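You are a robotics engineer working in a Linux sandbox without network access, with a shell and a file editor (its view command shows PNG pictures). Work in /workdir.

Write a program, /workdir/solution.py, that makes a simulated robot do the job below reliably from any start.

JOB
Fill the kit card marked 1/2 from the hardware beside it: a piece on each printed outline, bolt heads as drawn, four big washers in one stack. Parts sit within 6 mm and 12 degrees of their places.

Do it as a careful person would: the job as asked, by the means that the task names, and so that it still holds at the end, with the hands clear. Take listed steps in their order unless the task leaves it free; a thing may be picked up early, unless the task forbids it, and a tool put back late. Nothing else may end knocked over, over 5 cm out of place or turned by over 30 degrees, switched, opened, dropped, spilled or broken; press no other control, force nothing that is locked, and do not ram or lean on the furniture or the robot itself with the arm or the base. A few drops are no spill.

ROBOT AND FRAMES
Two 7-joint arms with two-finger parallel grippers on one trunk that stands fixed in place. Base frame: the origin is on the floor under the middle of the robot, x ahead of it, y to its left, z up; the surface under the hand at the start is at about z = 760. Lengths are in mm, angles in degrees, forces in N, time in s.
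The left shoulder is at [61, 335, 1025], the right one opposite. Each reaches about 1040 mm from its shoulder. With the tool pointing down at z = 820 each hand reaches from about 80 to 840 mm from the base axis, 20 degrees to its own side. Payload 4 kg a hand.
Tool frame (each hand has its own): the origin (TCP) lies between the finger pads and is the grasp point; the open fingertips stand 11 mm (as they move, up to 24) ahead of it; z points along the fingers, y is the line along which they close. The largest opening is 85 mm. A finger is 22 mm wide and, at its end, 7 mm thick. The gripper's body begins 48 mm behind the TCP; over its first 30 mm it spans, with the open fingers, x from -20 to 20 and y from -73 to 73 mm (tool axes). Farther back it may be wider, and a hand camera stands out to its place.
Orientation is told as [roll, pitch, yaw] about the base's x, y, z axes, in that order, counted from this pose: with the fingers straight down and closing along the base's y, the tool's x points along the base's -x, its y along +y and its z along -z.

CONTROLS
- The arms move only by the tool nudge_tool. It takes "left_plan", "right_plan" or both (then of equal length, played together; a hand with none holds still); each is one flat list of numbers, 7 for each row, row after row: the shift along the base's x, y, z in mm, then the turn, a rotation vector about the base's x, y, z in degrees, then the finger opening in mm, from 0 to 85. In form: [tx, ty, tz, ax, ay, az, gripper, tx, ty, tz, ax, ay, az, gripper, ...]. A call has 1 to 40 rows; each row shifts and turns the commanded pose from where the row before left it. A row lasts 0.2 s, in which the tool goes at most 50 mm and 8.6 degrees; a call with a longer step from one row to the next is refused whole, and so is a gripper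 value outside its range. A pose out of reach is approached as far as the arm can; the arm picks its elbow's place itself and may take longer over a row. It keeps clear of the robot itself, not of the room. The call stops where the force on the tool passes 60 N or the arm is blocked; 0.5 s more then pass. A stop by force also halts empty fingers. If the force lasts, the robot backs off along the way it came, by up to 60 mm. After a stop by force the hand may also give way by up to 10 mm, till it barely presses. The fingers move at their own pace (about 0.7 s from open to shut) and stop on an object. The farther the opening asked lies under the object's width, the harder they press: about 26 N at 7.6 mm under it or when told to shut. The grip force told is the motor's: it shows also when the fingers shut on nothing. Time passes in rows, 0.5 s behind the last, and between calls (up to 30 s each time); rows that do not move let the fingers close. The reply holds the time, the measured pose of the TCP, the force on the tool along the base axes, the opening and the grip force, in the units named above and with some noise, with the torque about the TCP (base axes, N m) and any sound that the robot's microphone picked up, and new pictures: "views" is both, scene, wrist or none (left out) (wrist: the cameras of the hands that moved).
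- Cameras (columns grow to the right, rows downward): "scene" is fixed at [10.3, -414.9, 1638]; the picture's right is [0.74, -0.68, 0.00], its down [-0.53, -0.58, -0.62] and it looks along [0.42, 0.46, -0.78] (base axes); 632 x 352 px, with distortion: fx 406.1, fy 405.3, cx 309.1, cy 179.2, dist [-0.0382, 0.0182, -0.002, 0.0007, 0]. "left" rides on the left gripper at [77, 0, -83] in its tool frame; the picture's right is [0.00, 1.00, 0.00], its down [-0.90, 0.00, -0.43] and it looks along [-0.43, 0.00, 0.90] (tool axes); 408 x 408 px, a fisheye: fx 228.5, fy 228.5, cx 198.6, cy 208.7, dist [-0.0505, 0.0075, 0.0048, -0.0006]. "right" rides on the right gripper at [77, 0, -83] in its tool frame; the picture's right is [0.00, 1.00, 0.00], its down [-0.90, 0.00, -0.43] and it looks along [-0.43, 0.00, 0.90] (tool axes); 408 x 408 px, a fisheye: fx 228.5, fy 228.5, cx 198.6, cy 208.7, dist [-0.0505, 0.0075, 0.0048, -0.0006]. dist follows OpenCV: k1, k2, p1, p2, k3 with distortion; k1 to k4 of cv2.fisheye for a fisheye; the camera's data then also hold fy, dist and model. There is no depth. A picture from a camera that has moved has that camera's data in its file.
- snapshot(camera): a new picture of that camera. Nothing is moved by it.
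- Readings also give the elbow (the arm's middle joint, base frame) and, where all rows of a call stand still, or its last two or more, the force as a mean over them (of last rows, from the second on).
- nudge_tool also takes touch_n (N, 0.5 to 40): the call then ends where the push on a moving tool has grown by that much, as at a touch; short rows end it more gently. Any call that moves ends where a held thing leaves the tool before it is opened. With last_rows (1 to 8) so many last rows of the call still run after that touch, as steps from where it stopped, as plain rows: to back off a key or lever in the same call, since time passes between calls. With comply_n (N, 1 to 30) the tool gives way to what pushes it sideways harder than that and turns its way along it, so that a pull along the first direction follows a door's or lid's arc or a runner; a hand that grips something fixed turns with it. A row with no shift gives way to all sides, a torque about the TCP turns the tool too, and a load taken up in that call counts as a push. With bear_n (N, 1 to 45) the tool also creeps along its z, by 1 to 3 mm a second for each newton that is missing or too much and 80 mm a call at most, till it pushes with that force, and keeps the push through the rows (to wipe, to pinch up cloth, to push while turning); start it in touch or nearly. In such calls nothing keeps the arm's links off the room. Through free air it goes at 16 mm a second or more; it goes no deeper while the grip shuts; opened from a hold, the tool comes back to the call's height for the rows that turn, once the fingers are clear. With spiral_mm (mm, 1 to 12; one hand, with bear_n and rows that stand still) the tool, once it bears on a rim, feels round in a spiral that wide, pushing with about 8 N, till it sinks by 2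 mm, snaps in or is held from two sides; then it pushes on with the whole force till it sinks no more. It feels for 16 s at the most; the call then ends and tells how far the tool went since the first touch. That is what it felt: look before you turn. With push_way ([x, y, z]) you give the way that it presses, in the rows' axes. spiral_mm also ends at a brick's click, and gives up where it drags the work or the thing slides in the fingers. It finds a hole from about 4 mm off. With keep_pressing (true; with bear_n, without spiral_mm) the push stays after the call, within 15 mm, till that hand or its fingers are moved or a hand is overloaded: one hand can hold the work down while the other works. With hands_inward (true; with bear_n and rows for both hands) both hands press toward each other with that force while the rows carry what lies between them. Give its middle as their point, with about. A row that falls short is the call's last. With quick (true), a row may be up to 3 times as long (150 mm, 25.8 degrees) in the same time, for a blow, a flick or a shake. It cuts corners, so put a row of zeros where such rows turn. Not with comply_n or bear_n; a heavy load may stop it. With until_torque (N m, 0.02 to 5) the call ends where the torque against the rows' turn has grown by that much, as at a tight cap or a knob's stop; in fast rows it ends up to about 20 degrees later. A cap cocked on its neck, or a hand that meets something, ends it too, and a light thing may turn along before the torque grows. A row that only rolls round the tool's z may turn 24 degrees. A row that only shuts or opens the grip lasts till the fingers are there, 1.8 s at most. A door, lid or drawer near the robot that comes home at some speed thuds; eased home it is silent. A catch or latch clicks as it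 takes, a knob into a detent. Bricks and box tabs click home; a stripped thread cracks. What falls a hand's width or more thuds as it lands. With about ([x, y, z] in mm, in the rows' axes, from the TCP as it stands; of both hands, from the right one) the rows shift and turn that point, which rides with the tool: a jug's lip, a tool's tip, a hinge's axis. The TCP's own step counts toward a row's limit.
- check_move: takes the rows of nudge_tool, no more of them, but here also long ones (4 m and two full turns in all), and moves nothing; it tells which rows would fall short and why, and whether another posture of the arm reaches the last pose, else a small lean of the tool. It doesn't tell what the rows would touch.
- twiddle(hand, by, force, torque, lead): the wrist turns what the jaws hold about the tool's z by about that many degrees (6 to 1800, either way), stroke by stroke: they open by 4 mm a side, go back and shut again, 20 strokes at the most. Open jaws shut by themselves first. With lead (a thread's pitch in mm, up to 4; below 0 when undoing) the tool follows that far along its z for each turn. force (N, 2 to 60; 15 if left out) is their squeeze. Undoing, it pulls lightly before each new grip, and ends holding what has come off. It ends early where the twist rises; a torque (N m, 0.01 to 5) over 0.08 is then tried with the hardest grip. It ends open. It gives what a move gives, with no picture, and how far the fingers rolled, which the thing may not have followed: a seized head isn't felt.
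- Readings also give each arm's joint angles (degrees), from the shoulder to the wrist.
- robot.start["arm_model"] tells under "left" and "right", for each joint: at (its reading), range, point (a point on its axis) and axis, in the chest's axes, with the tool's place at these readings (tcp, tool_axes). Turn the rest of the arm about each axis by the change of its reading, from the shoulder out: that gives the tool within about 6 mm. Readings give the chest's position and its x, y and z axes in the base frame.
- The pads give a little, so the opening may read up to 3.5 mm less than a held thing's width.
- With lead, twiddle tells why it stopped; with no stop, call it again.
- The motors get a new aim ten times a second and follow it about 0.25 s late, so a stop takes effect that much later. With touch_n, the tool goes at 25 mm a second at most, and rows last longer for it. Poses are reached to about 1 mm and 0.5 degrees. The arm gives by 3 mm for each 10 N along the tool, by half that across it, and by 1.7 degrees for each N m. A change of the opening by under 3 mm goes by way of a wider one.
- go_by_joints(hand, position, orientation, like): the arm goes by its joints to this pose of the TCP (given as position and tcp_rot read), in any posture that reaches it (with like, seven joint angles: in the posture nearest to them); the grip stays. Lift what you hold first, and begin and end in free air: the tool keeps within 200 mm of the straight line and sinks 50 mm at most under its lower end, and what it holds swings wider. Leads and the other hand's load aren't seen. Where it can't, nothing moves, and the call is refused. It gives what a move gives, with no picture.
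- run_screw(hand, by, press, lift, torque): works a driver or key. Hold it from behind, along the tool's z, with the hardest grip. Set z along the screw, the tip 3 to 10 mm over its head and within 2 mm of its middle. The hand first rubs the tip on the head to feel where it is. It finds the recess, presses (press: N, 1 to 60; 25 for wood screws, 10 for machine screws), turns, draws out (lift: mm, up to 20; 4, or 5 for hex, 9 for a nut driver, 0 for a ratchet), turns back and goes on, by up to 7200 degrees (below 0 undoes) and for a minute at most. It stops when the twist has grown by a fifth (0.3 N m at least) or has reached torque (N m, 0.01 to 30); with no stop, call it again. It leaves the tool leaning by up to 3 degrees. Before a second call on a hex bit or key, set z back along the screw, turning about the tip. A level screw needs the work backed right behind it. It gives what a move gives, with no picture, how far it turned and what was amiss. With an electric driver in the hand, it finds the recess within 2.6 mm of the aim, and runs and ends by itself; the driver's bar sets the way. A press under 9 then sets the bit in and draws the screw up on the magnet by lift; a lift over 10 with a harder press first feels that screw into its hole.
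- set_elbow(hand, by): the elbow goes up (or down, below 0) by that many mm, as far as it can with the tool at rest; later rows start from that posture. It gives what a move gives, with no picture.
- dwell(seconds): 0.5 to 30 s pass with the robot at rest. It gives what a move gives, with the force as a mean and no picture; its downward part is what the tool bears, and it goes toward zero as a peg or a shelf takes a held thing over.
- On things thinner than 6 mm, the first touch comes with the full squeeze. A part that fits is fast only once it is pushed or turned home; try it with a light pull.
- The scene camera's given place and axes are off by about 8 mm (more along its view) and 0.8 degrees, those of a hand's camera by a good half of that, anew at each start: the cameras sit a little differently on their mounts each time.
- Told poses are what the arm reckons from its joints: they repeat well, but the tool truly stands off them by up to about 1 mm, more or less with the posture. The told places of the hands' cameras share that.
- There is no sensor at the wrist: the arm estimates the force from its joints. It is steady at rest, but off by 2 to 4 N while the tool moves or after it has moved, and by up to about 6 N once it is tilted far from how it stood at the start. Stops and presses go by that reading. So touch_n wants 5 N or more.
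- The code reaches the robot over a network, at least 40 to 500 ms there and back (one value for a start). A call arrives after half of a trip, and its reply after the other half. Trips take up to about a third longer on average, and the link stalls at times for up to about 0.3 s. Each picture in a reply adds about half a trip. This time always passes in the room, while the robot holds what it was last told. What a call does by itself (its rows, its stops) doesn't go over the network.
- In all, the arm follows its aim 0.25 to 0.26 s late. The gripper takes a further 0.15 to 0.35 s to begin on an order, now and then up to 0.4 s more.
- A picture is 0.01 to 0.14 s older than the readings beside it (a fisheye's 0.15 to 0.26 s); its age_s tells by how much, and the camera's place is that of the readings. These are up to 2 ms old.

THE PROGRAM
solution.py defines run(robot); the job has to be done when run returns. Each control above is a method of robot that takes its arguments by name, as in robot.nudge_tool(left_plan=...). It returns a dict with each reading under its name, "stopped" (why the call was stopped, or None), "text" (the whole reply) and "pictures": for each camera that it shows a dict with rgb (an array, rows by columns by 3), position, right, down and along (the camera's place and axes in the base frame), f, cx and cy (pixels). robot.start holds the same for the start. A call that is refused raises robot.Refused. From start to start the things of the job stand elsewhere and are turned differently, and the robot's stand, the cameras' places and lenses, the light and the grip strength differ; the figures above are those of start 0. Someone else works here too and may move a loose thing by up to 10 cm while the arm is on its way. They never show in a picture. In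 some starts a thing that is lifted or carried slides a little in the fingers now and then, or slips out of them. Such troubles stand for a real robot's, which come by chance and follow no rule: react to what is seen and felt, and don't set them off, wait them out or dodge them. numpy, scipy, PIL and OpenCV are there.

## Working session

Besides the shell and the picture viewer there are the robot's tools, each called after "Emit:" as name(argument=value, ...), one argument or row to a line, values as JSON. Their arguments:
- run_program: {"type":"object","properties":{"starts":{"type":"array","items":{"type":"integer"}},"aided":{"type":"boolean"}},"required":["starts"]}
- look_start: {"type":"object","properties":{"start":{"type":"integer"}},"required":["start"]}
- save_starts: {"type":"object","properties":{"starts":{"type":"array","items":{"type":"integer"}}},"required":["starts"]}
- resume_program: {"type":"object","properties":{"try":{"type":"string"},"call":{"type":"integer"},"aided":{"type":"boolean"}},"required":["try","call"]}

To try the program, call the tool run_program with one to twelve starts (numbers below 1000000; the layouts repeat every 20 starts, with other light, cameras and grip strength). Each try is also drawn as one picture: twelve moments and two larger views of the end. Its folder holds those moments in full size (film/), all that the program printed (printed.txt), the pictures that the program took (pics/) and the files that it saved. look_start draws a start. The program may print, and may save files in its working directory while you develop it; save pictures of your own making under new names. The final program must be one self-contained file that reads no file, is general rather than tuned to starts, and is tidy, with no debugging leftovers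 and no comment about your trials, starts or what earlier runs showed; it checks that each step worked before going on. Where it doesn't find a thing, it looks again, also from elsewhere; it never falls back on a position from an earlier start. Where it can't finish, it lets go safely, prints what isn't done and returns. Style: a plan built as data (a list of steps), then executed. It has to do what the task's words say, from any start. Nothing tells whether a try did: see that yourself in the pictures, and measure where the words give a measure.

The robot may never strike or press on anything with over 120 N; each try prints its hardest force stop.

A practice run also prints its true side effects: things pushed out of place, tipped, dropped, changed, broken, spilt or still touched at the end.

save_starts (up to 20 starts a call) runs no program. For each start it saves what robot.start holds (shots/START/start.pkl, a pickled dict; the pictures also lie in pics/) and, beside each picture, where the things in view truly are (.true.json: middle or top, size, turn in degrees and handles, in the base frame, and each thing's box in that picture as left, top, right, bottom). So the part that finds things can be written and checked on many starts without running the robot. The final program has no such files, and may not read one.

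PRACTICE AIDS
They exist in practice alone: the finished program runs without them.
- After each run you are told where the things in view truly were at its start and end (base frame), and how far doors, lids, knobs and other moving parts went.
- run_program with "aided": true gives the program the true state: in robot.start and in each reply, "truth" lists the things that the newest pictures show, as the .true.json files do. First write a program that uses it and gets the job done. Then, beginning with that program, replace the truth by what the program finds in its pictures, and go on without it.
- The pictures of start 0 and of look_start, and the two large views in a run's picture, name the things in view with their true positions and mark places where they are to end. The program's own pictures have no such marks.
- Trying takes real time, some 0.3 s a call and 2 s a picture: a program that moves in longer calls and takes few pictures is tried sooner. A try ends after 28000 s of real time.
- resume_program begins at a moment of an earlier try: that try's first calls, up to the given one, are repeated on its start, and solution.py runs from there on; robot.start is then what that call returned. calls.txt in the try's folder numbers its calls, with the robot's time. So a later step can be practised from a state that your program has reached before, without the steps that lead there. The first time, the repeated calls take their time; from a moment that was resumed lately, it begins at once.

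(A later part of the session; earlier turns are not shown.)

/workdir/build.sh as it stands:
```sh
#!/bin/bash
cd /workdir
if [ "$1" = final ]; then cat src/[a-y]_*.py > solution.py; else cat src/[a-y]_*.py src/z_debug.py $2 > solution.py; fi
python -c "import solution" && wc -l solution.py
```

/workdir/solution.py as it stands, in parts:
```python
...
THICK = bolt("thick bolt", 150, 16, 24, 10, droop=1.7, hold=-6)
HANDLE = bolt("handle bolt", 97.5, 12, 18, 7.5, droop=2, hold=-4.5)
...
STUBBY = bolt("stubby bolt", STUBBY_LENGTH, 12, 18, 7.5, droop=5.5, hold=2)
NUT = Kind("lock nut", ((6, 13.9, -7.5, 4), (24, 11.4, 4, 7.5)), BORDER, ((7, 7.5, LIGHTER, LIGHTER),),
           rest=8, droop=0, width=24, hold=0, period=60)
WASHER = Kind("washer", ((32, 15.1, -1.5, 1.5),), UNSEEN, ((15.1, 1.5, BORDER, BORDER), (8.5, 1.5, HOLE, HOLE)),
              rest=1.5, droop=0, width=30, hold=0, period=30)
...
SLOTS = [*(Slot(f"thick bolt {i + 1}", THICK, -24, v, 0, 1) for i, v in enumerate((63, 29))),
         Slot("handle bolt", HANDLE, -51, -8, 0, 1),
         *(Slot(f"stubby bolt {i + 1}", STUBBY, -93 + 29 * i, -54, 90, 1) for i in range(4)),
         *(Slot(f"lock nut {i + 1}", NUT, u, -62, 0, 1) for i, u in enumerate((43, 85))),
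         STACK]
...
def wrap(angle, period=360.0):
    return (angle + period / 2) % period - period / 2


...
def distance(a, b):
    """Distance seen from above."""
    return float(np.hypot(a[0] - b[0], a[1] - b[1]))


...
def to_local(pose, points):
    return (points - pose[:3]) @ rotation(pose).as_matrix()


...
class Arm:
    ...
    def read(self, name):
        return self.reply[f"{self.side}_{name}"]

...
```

Emit:
run_program(
  starts=[1006,2019,3012,4001,5008,6015],
)

```text
start 1006: the program ran to its end; ended at 480 s after 189 calls; force stops 0; side effects: none; picture: runs/028_start1006/film.png
truly, at the start (base frame, mm): pivot hardware card middle [352.0, 105.0, 761.0], turned -85.0 degrees; thick pivot bolt middle [335.0, 275.0, 770.0], turned 3.0 degrees; thick pivot bolt middle [330.0, 335.0, 770.0], turned -2.0 degrees; handle bolt middle [323.0, 504.0, 768.0], turned 168.0 degrees; stubby bolt middle [281.0, -83.0, 768.0], turned -8.0 degrees; stubby bolt middle [316.0, -137.0, 768.0], turned 17.0 degrees; stubby bolt middle [346.0, -246.0, 768.0], turned -34.0 degrees; stubby bolt middle [362.0, -68.0, 768.0], turned 29.0 degrees; big lock nut middle [426.0, -290.0, 768.0], turned -26.0 degrees; big lock nut middle [207.0, -152.0, 768.0], turned 147.0 degrees; big washer middle [465.0, -74.0, 781.0], turned -101.0 degrees; big washer middle [456.0, -123.0, 781.0], turned -101.0 degrees; big washer middle [447.0, -172.0, 781.0], turned -101.0 degrees; big washer middle [437.0, -221.0, 781.0], turned -101.0 degrees; battery fan vanes middle [639.0, 392.0, 1025.0], turned to 0.0 degrees (shut 0.0, open 180.0); reject bin middle [590.0, 225.0, 805.0], turned 90.0 degrees
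truly, at the end (base frame, mm): pivot hardware card middle [352.0, 105.0, 761.0], turned -85.0 degrees; thick pivot bolt middle [414.0, 133.0, 773.0], turned -86.0 degrees; thick pivot bolt middle [378.0, 130.0, 773.0], turned -85.0 degrees; handle bolt middle [341.0, 154.0, 770.0], turned -85.0 degrees; stubby bolt middle [293.0, 163.0, 770.0], turned 4.0 degrees; stubby bolt middle [295.0, 135.0, 770.0], turned 4.0 degrees; stubby bolt middle [298.0, 106.0, 770.0], turned 5.0 degrees; stubby bolt middle [290.0, 192.0, 770.0], turned 4.0 degrees; big lock nut middle [297.0, 15.0, 771.0], turned -25.0 degrees; big lock nut middle [294.0, 56.0, 771.0], turned 154.0 degrees; big washer middle [358.0, 18.0, 764.0], turned -111.0 degrees; big washer middle [358.0, 18.0, 767.0], turned -111.0 degrees; big washer middle [358.0, 18.0, 770.0], turned -114.0 degrees; big washer middle [358.0, 18.0, 773.0], turned -111.0 degrees; battery fan vanes middle [639.0, 392.0, 1025.0], turned to 0.0 degrees (shut 0.0, open 180.0); washer strip middle [451.0, -148.0, 770.0], turned -101.0 degrees
truly, parts that move: battery fan vanes turns from 0 (shut) to 180 (open) degrees: 0 at the start, 0 to 0 on the way, 0 at the end
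The card is filled.
calls 190 pics 66

start 2019: the program ran to its end; ended at 497 s after 193 calls; force stops 0; side effects: none; picture: runs/028_start2019/film.png
truly, at the start (base frame, mm): pivot hardware card middle [473.0, -13.0, 761.0], turned -90.0 degrees; thick pivot bolt middle [430.0, 162.0, 770.0], turned -166.0 degrees; thick pivot bolt middle [480.0, 235.0, 770.0], turned -2.0 degrees; handle bolt middle [421.0, 360.0, 768.0], turned -119.0 degrees; stubby bolt middle [407.0, -170.0, 768.0], turned 0.0 degrees; stubby bolt middle [498.0, -279.0, 768.0], turned 35.0 degrees; stubby bolt middle [427.0, -249.0, 768.0], turned 5.0 degrees; stubby bolt middle [496.0, -204.0, 768.0], turned 6.0 degrees; big lock nut middle [434.0, -372.0, 768.0], turned -160.0 degrees; big lock nut middle [419.0, -323.0, 768.0], turned -32.0 degrees; big washer middle [580.0, -211.0, 781.0], turned -92.0 degrees; big washer middle [577.0, -261.0, 781.0], turned -92.0 degrees; big washer middle [575.0, -311.0, 781.0], turned -92.0 degrees; big washer middle [573.0, -361.0, 781.0], turned -92.0 degrees; reject bin middle [740.0, 125.0, 805.0], turned 90.0 degrees; small washer middle [670.0, -35.0, 766.0], turned 129.0 degrees
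truly, at the end (base frame, mm): pivot hardware card middle [473.0, -13.0, 761.0], turned -90.0 degrees; thick pivot bolt middle [535.0, 13.0, 773.0], turned -90.0 degrees; thick pivot bolt middle [501.0, 9.0, 773.0], turned -90.0 degrees; handle bolt middle [463.0, 38.0, 770.0], turned -89.0 degrees; stubby bolt middle [419.0, -8.0, 770.0], turned 0.0 degrees; stubby bolt middle [418.0, 21.0, 770.0], turned 0.0 degrees; stubby bolt middle [418.0, 49.0, 770.0], turned 0.0 degrees; stubby bolt middle [420.0, 79.0, 770.0], turned 1.0 degrees; big lock nut middle [412.0, -98.0, 771.0], turned -150.0 degrees; big lock nut middle [413.0, -56.0, 771.0], turned -30.0 degrees; big washer middle [473.0, -101.0, 764.0], turned -89.0 degrees; big washer middle [473.0, -101.0, 767.0], turned -97.0 degrees; big washer middle [473.0, -100.0, 770.0], turned -93.0 degrees; big washer middle [473.0, -100.0, 773.0], turned -93.0 degrees; washer strip middle [576.0, -286.0, 770.0], turned -92.0 degrees; battery fan vanes middle [789.0, 292.0, 1025.0], turned to 0.0 degrees (shut 0.0, open 180.0)
truly, parts that move: battery fan vanes turns from 0 (shut) to 180 (open) degrees: 0 at the start, 0 to 0 on the way, 0 at the end
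The card is filled.
calls 194 pics 70

start 3012: the program ran to its end; ended at 497 s after 189 calls; force stops 0; side effects: none; picture: runs/028_start3012/film.png
truly, at the start (base frame, mm): pivot hardware card middle [354.0, 84.0, 761.0], turned -94.0 degrees; thick pivot bolt middle [335.0, 275.0, 770.0], turned 3.0 degrees; thick pivot bolt middle [330.0, 335.0, 770.0], turned -2.0 degrees; handle bolt middle [346.0, 438.0, 768.0], turned 24.0 degrees; stubby bolt middle [242.0, -74.0, 768.0], turned -8.0 degrees; stubby bolt middle [279.0, -122.0, 768.0], turned 23.0 degrees; stubby bolt middle [319.0, -185.0, 768.0], turned -25.0 degrees; stubby bolt middle [347.0, -80.0, 768.0], turned 46.0 degrees; big lock nut middle [403.0, -270.0, 768.0], turned 18.0 degrees; big lock nut middle [388.0, -142.0, 768.0], turned 15.0 degrees; big washer middle [459.0, -110.0, 781.0], turned -87.0 degrees; big washer middle [462.0, -160.0, 781.0], turned -87.0 degrees; big washer middle [464.0, -210.0, 781.0], turned -87.0 degrees; big washer middle [467.0, -260.0, 781.0], turned -87.0 degrees; battery fan vanes middle [639.0, 392.0, 1025.0], turned to 0.0 degrees (shut 0.0, open 180.0); battery fan middle [612.0, 424.0, 959.0], turned 40.0 degrees
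truly, at the end (base frame, mm): pivot hardware card middle [354.0, 84.0, 761.0], turned -94.0 degrees; thick pivot bolt middle [419.0, 104.0, 773.0], turned -94.0 degrees; thick pivot bolt middle [385.0, 106.0, 773.0], turned -94.0 degrees; handle bolt middle [351.0, 136.0, 770.0], turned -94.0 degrees; stubby bolt middle [304.0, 151.0, 770.0], turned -3.0 degrees; stubby bolt middle [303.0, 121.0, 770.0], turned -4.0 degrees; stubby bolt middle [302.0, 92.0, 770.0], turned -4.0 degrees; stubby bolt middle [306.0, 179.0, 770.0], turned -4.0 degrees; big lock nut middle [287.0, 3.0, 771.0], turned 26.0 degrees; big lock nut middle [290.0, 44.0, 771.0], turned 26.0 degrees; big washer middle [348.0, -1.0, 764.0], turned -94.0 degrees; big washer middle [348.0, -1.0, 767.0], turned -92.0 degrees; big washer middle [348.0, -1.0, 770.0], turned -93.0 degrees; big washer middle [348.0, -2.0, 773.0], turned -103.0 degrees; battery fan vanes middle [639.0, 392.0, 1025.0], turned to 0.0 degrees (shut 0.0, open 180.0); washer strip middle [463.0, -185.0, 770.0], turned -87.0 degrees
truly, parts that move: battery fan vanes turns from 0 (shut) to 180 (open) degrees: 0 at the start, 0 to 0 on the way, 0 at the end
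The card is filled.
calls 190 pics 66

start 4001: the program ran to its end; ended at 536 s after 189 calls; force stops 0; side effects: none; picture: runs/028_start4001/film.png
truly, at the start (base frame, mm): pivot hardware card middle [427.0, -96.0, 761.0], turned 98.0 degrees; thick pivot bolt middle [435.0, 75.0, 770.0], turned 3.0 degrees; thick pivot bolt middle [399.0, 173.0, 770.0], turned 19.0 degrees; handle bolt middle [382.0, 296.0, 768.0], turned 171.0 degrees; stubby bolt middle [355.0, -287.0, 768.0], turned -11.0 degrees; stubby bolt middle [365.0, -339.0, 768.0], turned 17.0 degrees; stubby bolt middle [368.0, -392.0, 768.0], turned 16.0 degrees; stubby bolt middle [454.0, -327.0, 768.0], turned 13.0 degrees; big lock nut middle [484.0, -459.0, 768.0], turned -91.0 degrees; big lock nut middle [426.0, -379.0, 768.0], turned 19.0 degrees; big washer middle [545.0, -316.0, 781.0], turned -89.0 degrees; big washer middle [546.0, -366.0, 781.0], turned -89.0 degrees; big washer middle [547.0, -416.0, 781.0], turned -89.0 degrees; big washer middle [548.0, -466.0, 781.0], turned -89.0 degrees; washer strip middle [546.0, -391.0, 770.0], turned -89.0 degrees; reject bin middle [690.0, 25.0, 805.0], turned 90.0 degrees
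truly, at the end (base frame, mm): pivot hardware card middle [427.0, -96.0, 761.0], turned 98.0 degrees; thick pivot bolt middle [401.0, -123.0, 773.0], turned 98.0 degrees; thick pivot bolt middle [366.0, -128.0, 773.0], turned 98.0 degrees; handle bolt middle [439.0, -145.0, 770.0], turned 94.0 degrees; stubby bolt middle [480.0, -94.0, 770.0], turned -172.0 degrees; stubby bolt middle [489.0, -152.0, 770.0], turned -171.0 degrees; stubby bolt middle [491.0, -181.0, 770.0], turned -172.0 degrees; stubby bolt middle [486.0, -121.0, 770.0], turned -171.0 degrees; big lock nut middle [482.0, -45.0, 771.0], turned -82.0 degrees; big lock nut middle [476.0, -4.0, 771.0], turned 38.0 degrees; big washer middle [416.0, -10.0, 764.0], turned -82.0 degrees; big washer middle [416.0, -10.0, 767.0], turned -82.0 degrees; big washer middle [416.0, -10.0, 770.0], turned -92.0 degrees; big washer middle [416.0, -10.0, 773.0], turned -82.0 degrees; washer strip middle [546.0, -391.0, 770.0], turned -89.0 degrees; battery fan vanes middle [739.0, 192.0, 1025.0], turned to 0.0 degrees (shut 0.0, open 180.0)
truly, parts that move: battery fan vanes turns from 0 (shut) to 180 (open) degrees: 0 at the start, 0 to 0 on the way, 0 at the end
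The card is filled.
calls 190 pics 66

start 5008: the program ran to its end; ended at 514 s after 190 calls; force stops 0; side effects: none; picture: runs/028_start5008/film.png
truly, at the start (base frame, mm): pivot hardware card middle [340.0, 9.0, 761.0], turned -94.0 degrees; thick pivot bolt middle [335.0, 175.0, 770.0], turned 3.0 degrees; thick pivot bolt middle [330.0, 235.0, 770.0], turned -2.0 degrees; handle bolt middle [301.0, 347.0, 768.0], turned 40.0 degrees; stubby bolt middle [284.0, -175.0, 768.0], turned 11.0 degrees; stubby bolt middle [242.0, -242.0, 768.0], turned 14.0 degrees; stubby bolt middle [379.0, -336.0, 768.0], turned 25.0 degrees; stubby bolt middle [357.0, -200.0, 768.0], turned 0.0 degrees; big lock nut middle [433.0, -424.0, 768.0], turned -148.0 degrees; big lock nut middle [367.0, -259.0, 768.0], turned -62.0 degrees; big washer middle [454.0, -192.0, 781.0], turned -93.0 degrees; big washer middle [452.0, -242.0, 781.0], turned -93.0 degrees; big washer middle [450.0, -292.0, 781.0], turned -93.0 degrees; big washer middle [448.0, -342.0, 781.0], turned -93.0 degrees; battery fan vanes middle [639.0, 292.0, 1025.0], turned to 0.0 degrees (shut 0.0, open 180.0); reject bin middle [590.0, 125.0, 805.0], turned 90.0 degrees
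truly, at the end (base frame, mm): pivot hardware card middle [341.0, 8.0, 761.0], turned -94.0 degrees; thick pivot bolt middle [405.0, 27.0, 773.0], turned -94.0 degrees; thick pivot bolt middle [369.0, 29.0, 773.0], turned -94.0 degrees; handle bolt middle [334.0, 57.0, 770.0], turned -94.0 degrees; stubby bolt middle [294.0, 104.0, 770.0], turned -4.0 degrees; stubby bolt middle [289.0, 45.0, 770.0], turned -4.0 degrees; stubby bolt middle [287.0, 17.0, 770.0], turned -3.0 degrees; stubby bolt middle [292.0, 74.0, 770.0], turned -5.0 degrees; big lock nut middle [274.0, -72.0, 771.0], turned -154.0 degrees; big lock nut middle [276.0, -31.0, 771.0], turned -35.0 degrees; big washer middle [332.0, -79.0, 764.0], turned -110.0 degrees; big washer middle [332.0, -79.0, 767.0], turned -95.0 degrees; big washer middle [332.0, -79.0, 773.0], turned -95.0 degrees; battery fan vanes middle [639.0, 292.0, 1025.0], turned to 0.0 degrees (shut 0.0, open 180.0); washer strip middle [451.0, -267.0, 770.0], turned -93.0 degrees; battery fan middle [612.0, 324.0, 959.0], turned 40.0 degrees
truly, parts that move: battery fan vanes turns from 0 (shut) to 180 (open) degrees: 0 at the start, 0 to 0 on the way, 0 at the end
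The card is filled.
calls 191 pics 67

start 6015: the program ran to its end; ended at 523 s after 189 calls; force stops 0; side effects: none; picture: runs/028_start6015/film.png
truly, at the start (base frame, mm): pivot hardware card middle [445.0, -90.0, 761.0], turned -86.0 degrees; thick pivot bolt middle [444.0, 70.0, 770.0], turned 21.0 degrees; thick pivot bolt middle [430.0, 135.0, 770.0], turned -2.0 degrees; handle bolt middle [454.0, 242.0, 768.0], turned 144.0 degrees; stubby bolt middle [381.0, -286.0, 768.0], turned 4.0 degrees; stubby bolt middle [414.0, -346.0, 768.0], turned -6.0 degrees; stubby bolt middle [383.0, -395.0, 768.0], turned -2.0 degrees; stubby bolt middle [454.0, -268.0, 768.0], turned 22.0 degrees; big lock nut middle [459.0, -435.0, 768.0], turned -129.0 degrees; big lock nut middle [325.0, -359.0, 768.0], turned 115.0 degrees; big washer middle [542.0, -275.0, 781.0], turned -85.0 degrees; big washer middle [546.0, -325.0, 781.0], turned -85.0 degrees; big washer middle [550.0, -375.0, 781.0], turned -85.0 degrees; big washer middle [554.0, -425.0, 781.0], turned -85.0 degrees; washer strip middle [548.0, -350.0, 770.0], turned -85.0 degrees; small washer middle [635.0, -105.0, 765.0], turned 104.0 degrees
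truly, at the end (base frame, mm): pivot hardware card middle [445.0, -90.0, 761.0], turned -86.0 degrees; thick pivot bolt middle [506.0, -62.0, 773.0], turned -86.0 degrees; thick pivot bolt middle [471.0, -64.0, 773.0], turned -86.0 degrees; handle bolt middle [432.0, -40.0, 770.0], turned -85.0 degrees; stubby bolt middle [386.0, -31.0, 770.0], turned 4.0 degrees; stubby bolt middle [388.0, -59.0, 770.0], turned 5.0 degrees; stubby bolt middle [391.0, -88.0, 770.0], turned 5.0 degrees; stubby bolt middle [385.0, -2.0, 770.0], turned 5.0 degrees; big lock nut middle [390.0, -180.0, 771.0], turned -146.0 degrees; big lock nut middle [387.0, -138.0, 771.0], turned 95.0 degrees; big washer middle [449.0, -178.0, 764.0], turned -86.0 degrees; big washer middle [449.0, -178.0, 767.0], turned -86.0 degrees; big washer middle [449.0, -178.0, 770.0], turned -86.0 degrees; big washer middle [449.0, -178.0, 773.0], turned -100.0 degrees; washer strip middle [548.0, -350.0, 770.0], turned -85.0 degrees; battery fan vanes middle [739.0, 192.0, 1025.0], turned to 0.0 degrees (shut 0.0, open 180.0)
truly, parts that move: battery fan vanes turns from 0 (shut) to 180 (open) degrees: 0 at the start, 0 to 0 on the way, 0 at the end
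The card is filled.
calls 190 pics 66
```

View /workdir/runs/028_start4001/film.png

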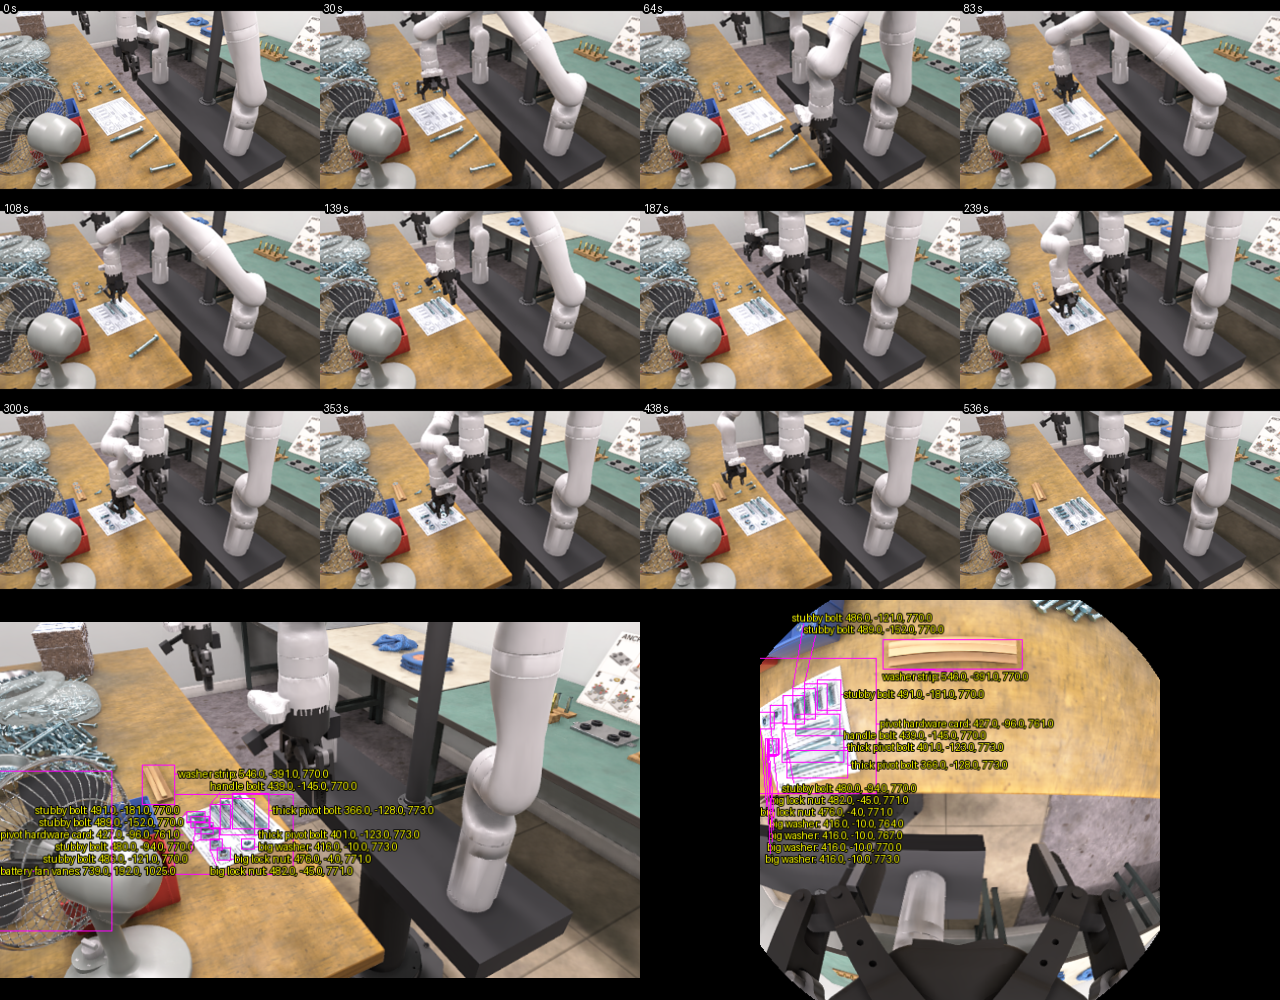

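```bash
cd /workdir; cat > meas.py <<'E'
# each line: start | card x y yaw | 2 thick, handle, 4 stubby, 2 nuts as x y yaw | washers x y ...
import sys
from dev import *
for line in sys.stdin.read().strip().split('\n'):
    s,c,p,w=[np.array(a.split(),float) for a in line.split('|')]
    card=np.array([c[0],c[1],763,0,0,c[2]]); p=p.reshape(9,3); w=w.reshape(-1,2)
    kinds=[THICK]*2+[HANDLE]+[STUBBY]*4+[NUT]*2; E=[]; used=set()
    for k,(x,y,a) in list(zip(kinds,p))+[(WASHER,(*q,0)) for q in w]:
        l=to_local(card,np.array([x,y,763.])); sl=min((t for t in SLOTS if t.kind is k),key=lambda t:distance(l,(t.u,t.v))); used.add(sl.name)
        E.append((distance(l,(sl.u,sl.v)),0 if k is WASHER else abs(wrap(a-c[2]-sl.turn,k.period)),sl.name))
    print(int(s[0]),'slots',len(used),'worst %.1f mm (%s), %.0f deg'%(max(E)[0],max(E)[2],max(e[1] for e in E)))
E
python meas.py <<'E'
1006|352 105 -85|414 133 -86 378 130 -85 341 154 -85 293 163 4 295 135 4 298 106 5 290 192 4 297 15 -25 294 56 154|358 18
2019|473 -13 -90|535 13 -90 501 9 -90 463 38 -89 419 -8 0 418 21 0 418 49 0 420 79 1 412 -98 -150 413 -56 -30|473 -101 473 -100
3012|354 84 -94|419 104 -94 385 106 -94 351 136 -94 304 151 -3 303 121 -4 302 92 -4 306 179 -4 287 3 26 290 44 26|348 -1 348 -2
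4001|427 -96 98|401 -123 98 366 -128 98 439 -145 94 480 -94 -172 489 -152 -171 491 -181 -172 486 -121 -171 482 -45 -82 476 -4 38|416 -10
5008|341 8 -94|405 27 -94 369 29 -94 334 57 -94 294 104 -4 289 45 -4 287 17 -3 292 74 -5 274 -72 -154 276 -31 -35|332 -79
6015|445 -90 -86|506 -62 -86 471 -64 -86 432 -40 -85 386 -31 4 388 -59 5 391 -88 5 385 -2 5 390 -180 -146 387 -138 95|449 -178
E
./build.sh final; grep -n -i -E "pickle|open\(|debug|trial|start [0-9]|INJECT|truth" solution.py; tail -32 solution.py
```

```text
1006 slots 10 worst 1.9 mm (thick bolt 1), 1 deg
2019 slots 10 worst 2.2 mm (thick bolt 2), 1 deg
3012 slots 10 worst 2.6 mm (washer stack), 1 deg
4001 slots 10 worst 3.0 mm (handle bolt), 4 deg
5008 slots 10 worst 3.5 mm (handle bolt), 1 deg
6015 slots 10 worst 1.5 mm (handle bolt), 1 deg
1365 solution.py
                self.withdraw(arm)
                if slot is STACK:
                    self.count_stack(arm)
                self.survey(arm)
                self.inspect(arm)


OPENING = [Step(Job.park, "right"), Step(Job.park, "left"), Step(Job.locate_card, "left")]


def make_plan(job, side):
    """A hand's turn: it brings what lies on its side, to the farthest outlines first."""
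    arm = job.arms[side]
    slots = sorted(SLOTS, key=lambda slot: -distance(job.target(slot), arm.shoulder))
    fills = [Step(Job.fill, side, (slot,)) for slot in slots]
    return [Step(Job.inspect if arm.calibrated else Job.calibrate, side),
            Step(Job.survey, side),
            *fills,
            Step(Job.inspect, side),
            *fills,
            Step(Job.inspect_changes, side),
            Step(Job.park, side)]


def run(robot):
    job = Job(robot)
    job.execute(OPENING)
    for side in ("left", "right") * 3:
        if job.card is not None and job.unfinished():
            job.execute(make_plan(job, side))
    left = [slot.name for slot in job.unfinished()]
    print("Not done: " + ", ".join(left) if left else "The card is filled.")
```

Emit:
run_program(
  starts=[71300,82442,93583,104724,215865,326907,437049],
)

```text
start 71300: the program ran to its end; ended at 501 s after 189 calls; force stops 0; side effects: none; picture: runs/029_start71300/film.png
truly, at the start (base frame, mm): pivot hardware card middle [514.0, -2.0, 761.0], turned -86.0 degrees; thick pivot bolt middle [485.0, 175.0, 770.0], turned 3.0 degrees; thick pivot bolt middle [480.0, 235.0, 770.0], turned -2.0 degrees; handle bolt middle [477.0, 371.0, 768.0], turned -24.0 degrees; stubby bolt middle [403.0, -187.0, 768.0], turned -11.0 degrees; stubby bolt middle [451.0, -230.0, 768.0], turned 8.0 degrees; stubby bolt middle [408.0, -305.0, 768.0], turned 4.0 degrees; stubby bolt middle [470.0, -171.0, 768.0], turned 28.0 degrees; big lock nut middle [532.0, -242.0, 768.0], turned 164.0 degrees; big lock nut middle [495.0, -390.0, 768.0], turned 37.0 degrees; big washer middle [603.0, -187.0, 781.0], turned -91.0 degrees; big washer middle [603.0, -237.0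, 781.0], turned -91.0 degrees; big washer middle [602.0, -287.0, 781.0], turned -91.0 degrees; big washer middle [602.0, -337.0, 781.0], turned -91.0 degrees; washer strip middle [602.0, -262.0, 770.0], turned -91.0 degrees; small washer middle [670.0, -35.0, 766.0], turned 129.0 degrees
truly, at the end (base frame, mm): pivot hardware card middle [514.0, -2.0, 761.0], turned -86.0 degrees; thick pivot bolt middle [577.0, 25.0, 773.0], turned -86.0 degrees; thick pivot bolt middle [540.0, 23.0, 773.0], turned -86.0 degrees; handle bolt middle [502.0, 48.0, 770.0], turned -86.0 degrees; stubby bolt middle [455.0, 58.0, 770.0], turned 4.0 degrees; stubby bolt middle [457.0, 28.0, 770.0], turned 4.0 degrees; stubby bolt middle [460.0, 1.0, 770.0], turned 4.0 degrees; stubby bolt middle [454.0, 86.0, 770.0], turned 4.0 degrees; big lock nut middle [456.0, -50.0, 771.0], turned 154.0 degrees; big lock nut middle [459.0, -92.0, 771.0], turned 34.0 degrees; big washer middle [519.0, -90.0, 764.0], turned -86.0 degrees; big washer middle [519.0, -90.0, 767.0], turned -86.0 degrees; big washer middle [519.0, -90.0, 770.0], turned -86.0 degrees; big washer middle [519.0, -90.0, 773.0], turned -86.0 degrees; washer strip middle [602.0, -262.0, 770.0], turned -91.0 degrees; battery fan vanes middle [789.0, 292.0, 1025.0], turned to 0.0 degrees (shut 0.0, open 180.0)
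truly, parts that move: battery fan vanes turns from 0 (shut) to 180 (open) degrees: 0 at the start, 0 to 0 on the way, 0 at the end; battery fan speed dial turns from 0 (shut) to 120 (open) degrees: 0 at the start, 0 to 0 on the way, 0 at the end
The card is filled.

start 82442: the program ran to its end; ended at 488 s after 189 calls; force stops 0; side effects: none; picture: runs/029_start82442/film.png
truly, at the start (base frame, mm): pivot hardware card middle [387.0, -52.0, 761.0], turned -94.0 degrees; thick pivot bolt middle [385.0, 125.0, 770.0], turned 3.0 degrees; thick pivot bolt middle [380.0, 185.0, 770.0], turned -2.0 degrees; handle bolt middle [386.0, 326.0, 768.0], turned 170.0 degrees; stubby bolt middle [300.0, -235.0, 768.0], turned -14.0 degrees; stubby bolt middle [299.0, -289.0, 768.0], turned 28.0 degrees; stubby bolt middle [307.0, -369.0, 768.0], turned -13.0 degrees; stubby bolt middle [402.0, -271.0, 768.0], turned 44.0 degrees; big lock nut middle [403.0, -339.0, 768.0], turned 73.0 degrees; big lock nut middle [322.0, -415.0, 768.0], turned -160.0 degrees; big washer middle [471.0, -234.0, 781.0], turned -89.0 degrees; big washer middle [472.0, -284.0, 781.0], turned -89.0 degrees; big washer middle [473.0, -334.0, 781.0], turned -89.0 degrees; big washer middle [474.0, -384.0, 781.0], turned -89.0 degrees; battery fan vanes middle [689.0, 242.0, 1025.0], turned to 0.0 degrees (shut 0.0, open 180.0); washer strip middle [472.0, -309.0, 770.0], turned -89.0 degrees
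truly, at the end (base frame, mm): pivot hardware card middle [387.0, -52.0, 761.0], turned -94.0 degrees; thick pivot bolt middle [452.0, -31.0, 773.0], turned -94.0 degrees; thick pivot bolt middle [417.0, -30.0, 773.0], turned -93.0 degrees; handle bolt middle [383.0, -3.0, 770.0], turned -93.0 degrees; stubby bolt middle [339.0, 43.0, 770.0], turned -3.0 degrees; stubby bolt middle [335.0, -14.0, 770.0], turned -3.0 degrees; stubby bolt middle [333.0, -44.0, 770.0], turned -4.0 degrees; stubby bolt middle [337.0, 15.0, 770.0], turned -4.0 degrees; big lock nut middle [323.0, -92.0, 771.0], turned 87.0 degrees; big lock nut middle [320.0, -134.0, 771.0], turned -154.0 degrees; big washer middle [380.0, -139.0, 764.0], turned -95.0 degrees; big washer middle [380.0, -139.0, 767.0], turned -95.0 degrees; big washer middle [380.0, -139.0, 770.0], turned -95.0 degrees; big washer middle [380.0, -139.0, 773.0], turned -95.0 degrees; washer strip middle [472.0, -309.0, 770.0], turned -89.0 degrees; battery fan vanes middle [689.0, 242.0, 1025.0], turned to 0.0 degrees (shut 0.0, open 180.0)
truly, parts that move: battery fan vanes turns from 0 (shut) to 180 (open) degrees: 0 at the start, 0 to 0 on the way, 0 at the end
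The card is filled.

start 93583: the program ran to its end; ended at 517 s after 189 calls; force stops 0; side effects: none; picture: runs/029_start93583/film.png
truly, at the start (base frame, mm): pivot hardware card middle [508.0, -18.0, 761.0], turned -92.0 degrees; thick pivot bolt middle [481.0, 176.0, 770.0], turned -19.0 degrees; thick pivot bolt middle [497.0, 252.0, 770.0], turned -179.0 degrees; handle bolt middle [523.0, 306.0, 768.0], turned 6.0 degrees; stubby bolt middle [412.0, -185.0, 768.0], turned -6.0 degrees; stubby bolt middle [428.0, -235.0, 768.0], turned 6.0 degrees; stubby bolt middle [502.0, -332.0, 768.0], turned -17.0 degrees; stubby bolt middle [493.0, -185.0, 768.0], turned 51.0 degrees; big lock nut middle [528.0, -245.0, 768.0], turned -50.0 degrees; big lock nut middle [380.0, -339.0, 768.0], turned -87.0 degrees; big washer middle [585.0, -222.0, 781.0], turned -87.0 degrees; big washer middle [588.0, -272.0, 781.0], turned -87.0 degrees; big washer middle [590.0, -322.0, 781.0], turned -87.0 degrees; big washer middle [592.0, -371.0, 781.0], turned -87.0 degrees; washer strip middle [589.0, -297.0, 770.0], turned -87.0 degrees; thin long bolt middle [751.0, -490.0, 780.0], turned -42.0 degrees
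truly, at the end (base frame, mm): pivot hardware card middle [508.0, -18.0, 761.0], turned -92.0 degrees; thick pivot bolt middle [574.0, 3.0, 773.0], turned -92.0 degrees; thick pivot bolt middle [537.0, 4.0, 773.0], turned -92.0 degrees; handle bolt middle [503.0, 32.0, 770.0], turned -93.0 degrees; stubby bolt middle [457.0, 48.0, 770.0], turned -2.0 degrees; stubby bolt middle [455.0, 19.0, 770.0], turned -2.0 degrees; stubby bolt middle [454.0, -11.0, 770.0], turned -2.0 degrees; stubby bolt middle [459.0, 76.0, 770.0], turned -2.0 degrees; big lock nut middle [445.0, -59.0, 771.0], turned -32.0 degrees; big lock nut middle [443.0, -101.0, 771.0], turned -92.0 degrees; big washer middle [503.0, -104.0, 764.0], turned -93.0 degrees; big washer middle [503.0, -104.0, 767.0], turned -93.0 degrees; big washer middle [503.0, -104.0, 770.0], turned -98.0 degrees; big washer middle [503.0, -104.0, 773.0], turned -92.0 degrees; washer strip middle [589.0, -297.0, 770.0], turned -87.0 degrees; battery fan vanes middle [789.0, 292.0, 1025.0], turned to 0.0 degrees (shut 0.0, open 180.0)
truly, parts that move: battery fan vanes turns from 0 (shut) to 180 (open) degrees: 0 at the start, 0 to 0 on the way, 0 at the end
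The card is filled.

start 104724: the program ran to its end; ended at 511 s after 193 calls; force stops 0; side effects: none; picture: runs/029_start104724/film.png
truly, at the start (base frame, mm): pivot hardware card middle [339.0, -113.0, 761.0], turned -91.0 degrees; thick pivot bolt middle [335.0, 75.0, 770.0], turned 3.0 degrees; thick pivot bolt middle [330.0, 135.0, 770.0], turned -2.0 degrees; handle bolt middle [341.0, 235.0, 768.0], turned 160.0 degrees; stubby bolt middle [253.0, -272.0, 768.0], turned -20.0 degrees; stubby bolt middle [275.0, -338.0, 768.0], turned 5.0 degrees; stubby bolt middle [283.0, -408.0, 768.0], turned -3.0 degrees; stubby bolt middle [329.0, -276.0, 768.0], turned 20.0 degrees; big lock nut middle [355.0, -347.0, 768.0], turned 153.0 degrees; big lock nut middle [245.0, -470.0, 768.0], turned 38.0 degrees; big washer middle [453.0, -312.0, 781.0], turned -87.0 degrees; big washer middle [455.0, -362.0, 781.0], turned -87.0 degrees; big washer middle [458.0, -412.0, 781.0], turned -87.0 degrees; big washer middle [460.0, -462.0, 781.0], turned -87.0 degrees; thin long bolt middle [643.0, -571.0, 815.0], turned 109.0 degrees; thin long bolt middle [601.0, -590.0, 780.0], turned -42.0 degrees
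truly, at the end (base frame, mm): pivot hardware card middle [339.0, -113.0, 761.0], turned -91.0 degrees; thick pivot bolt middle [403.0, -92.0, 773.0], turned -91.0 degrees; thick pivot bolt middle [367.0, -90.0, 773.0], turned -91.0 degrees; handle bolt middle [332.0, -64.0, 770.0], turned -91.0 degrees; stubby bolt middle [285.0, -109.0, 770.0], turned -2.0 degrees; stubby bolt middle [286.0, -45.0, 770.0], turned 0.0 degrees; stubby bolt middle [286.0, -78.0, 770.0], turned -1.0 degrees; stubby bolt middle [287.0, -19.0, 770.0], turned -1.0 degrees; big lock nut middle [276.0, -155.0, 771.0], turned 148.0 degrees; big lock nut middle [276.0, -198.0, 771.0], turned 89.0 degrees; big washer middle [336.0, -200.0, 764.0], turned -91.0 degrees; big washer middle [336.0, -200.0, 767.0], turned -91.0 degrees; big washer middle [336.0, -200.0, 773.0], turned -91.0 degrees; battery fan vanes middle [639.0, 192.0, 1025.0], turned to 0.0 degrees (shut 0.0, open 180.0); washer strip middle [456.0, -387.0, 770.0], turned -87.0 degrees; battery fan middle [612.0, 224.0, 959.0], turned 40.0 degrees
truly, parts that move: battery fan vanes turns from 0 (shut) to 180 (open) degrees: 0 at the start, 0 to 0 on the way, 0 at the end
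The card is filled.

start 215865: the program ran to its end; ended at 512 s after 189 calls; force stops 0; side effects: none; picture: runs/029_start215865/film.png
truly, at the start (base frame, mm): pivot hardware card middle [561.0, 22.0, 761.0], turned -93.0 degrees; thick pivot bolt middle [535.0, 225.0, 770.0], turned 3.0 degrees; thick pivot bolt middle [530.0, 285.0, 770.0], turned -2.0 degrees; handle bolt middle [511.0, 397.0, 768.0], turned 123.0 degrees; stubby bolt middle [450.0, -136.0, 768.0], turned -2.0 degrees; stubby bolt middle [456.0, -191.0, 768.0], turned 5.0 degrees; stubby bolt middle [461.0, -282.0, 768.0], turned 9.0 degrees; stubby bolt middle [536.0, -165.0, 768.0], turned 21.0 degrees; big lock nut middle [569.0, -227.0, 768.0], turned 132.0 degrees; big lock nut middle [494.0, -348.0, 768.0], turned -25.0 degrees; big washer middle [635.0, -158.0, 781.0], turned -83.0 degrees; big washer middle [641.0, -208.0, 781.0], turned -83.0 degrees; big washer middle [647.0, -257.0, 781.0], turned -83.0 degrees; big washer middle [652.0, -307.0, 781.0], turned -83.0 degrees; washer strip middle [644.0, -232.0, 770.0], turned -83.0 degrees; reject bin middle [790.0, 175.0, 805.0], turned 90.0 degrees
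truly, at the end (base frame, mm): pivot hardware card middle [561.0, 22.0, 761.0], turned -93.0 degrees; thick pivot bolt middle [625.0, 42.0, 773.0], turned -93.0 degrees; thick pivot bolt middle [591.0, 44.0, 773.0], turned -94.0 degrees; handle bolt middle [556.0, 75.0, 770.0], turned -93.0 degrees; stubby bolt middle [512.0, 88.0, 770.0], turned -4.0 degrees; stubby bolt middle [510.0, 60.0, 770.0], turned -4.0 degrees; stubby bolt middle [508.0, 31.0, 770.0], turned -3.0 degrees; stubby bolt middle [515.0, 117.0, 770.0], turned -3.0 degrees; big lock nut middle [498.0, -17.0, 771.0], turned 146.0 degrees; big lock nut middle [495.0, -59.0, 771.0], turned -34.0 degrees; big washer middle [554.0, -66.0, 764.0], turned -94.0 degrees; big washer middle [554.0, -66.0, 767.0], turned -109.0 degrees; big washer middle [554.0, -66.0, 770.0], turned -94.0 degrees; big washer middle [554.0, -66.0, 773.0], turned -94.0 degrees; washer strip middle [644.0, -232.0, 770.0], turned -83.0 degrees
truly, parts that move: battery fan vanes turns from 0 (shut) to 180 (open) degrees: 0 at the start, 0 to 0 on the way, 0 at the end; battery fan speed dial turns from 0 (shut) to 120 (open) degrees: 0 at the start, 0 to 0 on the way, 0 at the end
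The card is filled.

start 326907: the program ran to its end; ended at 493 s after 189 calls; force stops 0; side effects: none; picture: runs/029_start326907/film.png
truly, at the start (base frame, mm): pivot hardware card middle [444.0, 37.0, 761.0], turned -100.0 degrees; thick pivot bolt middle [435.0, 225.0, 770.0], turned 3.0 degrees; thick pivot bolt middle [430.0, 285.0, 770.0], turned -2.0 degrees; handle bolt middle [453.0, 400.0, 768.0], turned -112.0 degrees; stubby bolt middle [367.0, -135.0, 768.0], turned -11.0 degrees; stubby bolt middle [452.0, -234.0, 768.0], turned -2.0 degrees; stubby bolt middle [354.0, -196.0, 768.0], turned -27.0 degrees; stubby bolt middle [470.0, -167.0, 768.0], turned 21.0 degrees; big lock nut middle [492.0, -337.0, 768.0], turned -67.0 degrees; big lock nut middle [435.0, -281.0, 768.0], turned 61.0 degrees; big washer middle [556.0, -160.0, 781.0], turned -90.0 degrees; big washer middle [555.0, -210.0, 781.0], turned -90.0 degrees; big washer middle [555.0, -260.0, 781.0], turned -90.0 degrees; big washer middle [555.0, -310.0, 781.0], turned -90.0 degrees; battery fan vanes middle [738.0, 342.0, 1025.0], turned to 0.0 degrees (shut 0.0, open 180.0); reject bin middle [690.0, 175.0, 805.0], turned 90.0 degrees
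truly, at the end (base frame, mm): pivot hardware card middle [444.0, 38.0, 761.0], turned -100.0 degrees; thick pivot bolt middle [510.0, 50.0, 773.0], turned -99.0 degrees; thick pivot bolt middle [476.0, 56.0, 773.0], turned -100.0 degrees; handle bolt middle [445.0, 88.0, 770.0], turned -100.0 degrees; stubby bolt middle [406.0, 137.0, 770.0], turned -10.0 degrees; stubby bolt middle [391.0, 51.0, 770.0], turned -10.0 degrees; stubby bolt middle [396.0, 81.0, 770.0], turned -10.0 degrees; stubby bolt middle [402.0, 108.0, 770.0], turned -10.0 degrees; big lock nut middle [369.0, -36.0, 771.0], turned -100.0 degrees; big lock nut middle [377.0, 6.0, 771.0], turned 80.0 degrees; big washer middle [428.0, -49.0, 764.0], turned -100.0 degrees; big washer middle [428.0, -49.0, 767.0], turned -100.0 degrees; big washer middle [428.0, -49.0, 773.0], turned -100.0 degrees; washer strip middle [555.0, -235.0, 770.0], turned -90.0 degrees; battery fan vanes middle [738.0, 342.0, 1025.0], turned to 0.0 degrees (shut 0.0, open 180.0); battery fan middle [712.0, 374.0, 959.0], turned 40.0 degrees
truly, parts that move: battery fan vanes turns from 0 (shut) to 180 (open) degrees: 0 at the start, 0 to 0 on the way, 0 at the end; battery fan speed dial turns from 0 (shut) to 120 (open) degrees: 0 at the start, 0 to 0 on the way, 0 at the end
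The card is filled.

start 437049: the program ran to its end; ended at 515 s after 189 calls; force stops 0; side effects: none; picture: runs/029_start437049/film.png
truly, at the start (base frame, mm): pivot hardware card middle [336.0, -5.0, 761.0], turned -88.0 degrees; thick pivot bolt middle [341.0, 167.0, 770.0], turned 3.0 degrees; thick pivot bolt middle [330.0, 235.0, 770.0], turned -2.0 degrees; handle bolt middle [365.0, 340.0, 768.0], turned 100.0 degrees; stubby bolt middle [269.0, -170.0, 768.0], turned 1.0 degrees; stubby bolt middle [345.0, -240.0, 768.0], turned -17.0 degrees; stubby bolt middle [248.0, -268.0, 768.0], turned 8.0 degrees; stubby bolt middle [357.0, -187.0, 768.0], turned 8.0 degrees; big lock nut middle [261.0, -363.0, 768.0], turned -178.0 degrees; big lock nut middle [468.0, -436.0, 768.0], turned -103.0 degrees; big washer middle [458.0, -217.0, 781.0], turned -96.0 degrees; big washer middle [452.0, -267.0, 781.0], turned -96.0 degrees; big washer middle [447.0, -317.0, 781.0], turned -96.0 degrees; big washer middle [441.0, -366.0, 781.0], turned -96.0 degrees; reject bin middle [590.0, 125.0, 805.0], turned 90.0 degrees; rusty lock nut middle [590.0, 105.0, 770.0], turned 110.0 degrees
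truly, at the end (base frame, mm): pivot hardware card middle [336.0, -5.0, 761.0], turned -88.0 degrees; thick pivot bolt middle [399.0, 20.0, 773.0], turned -89.0 degrees; thick pivot bolt middle [364.0, 20.0, 773.0], turned -88.0 degrees; handle bolt middle [328.0, 45.0, 770.0], turned -88.0 degrees; stubby bolt middle [280.0, 86.0, 770.0], turned 2.0 degrees; stubby bolt middle [281.0, 28.0, 770.0], turned 2.0 degrees; stubby bolt middle [282.0, -2.0, 770.0], turned 2.0 degrees; stubby bolt middle [281.0, 58.0, 770.0], turned 2.0 degrees; big lock nut middle [277.0, -50.0, 771.0], turned -147.0 degrees; big lock nut middle [278.0, -91.0, 771.0], turned -88.0 degrees; big washer middle [337.0, -92.0, 764.0], turned -89.0 degrees; big washer middle [337.0, -92.0, 767.0], turned -89.0 degrees; big washer middle [337.0, -92.0, 773.0], turned -89.0 degrees; battery fan vanes middle [639.0, 292.0, 1025.0], turned to 0.0 degrees (shut 0.0, open 180.0); washer strip middle [450.0, -292.0, 770.0], turned -96.0 degrees; battery fan middle [612.0, 324.0, 959.0], turned 40.0 degrees
truly, parts that move: battery fan vanes turns from 0 (shut) to 180 (open) degrees: 0 at the start, 0 to 0 on the way, 0 at the end
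The card is filled.
```

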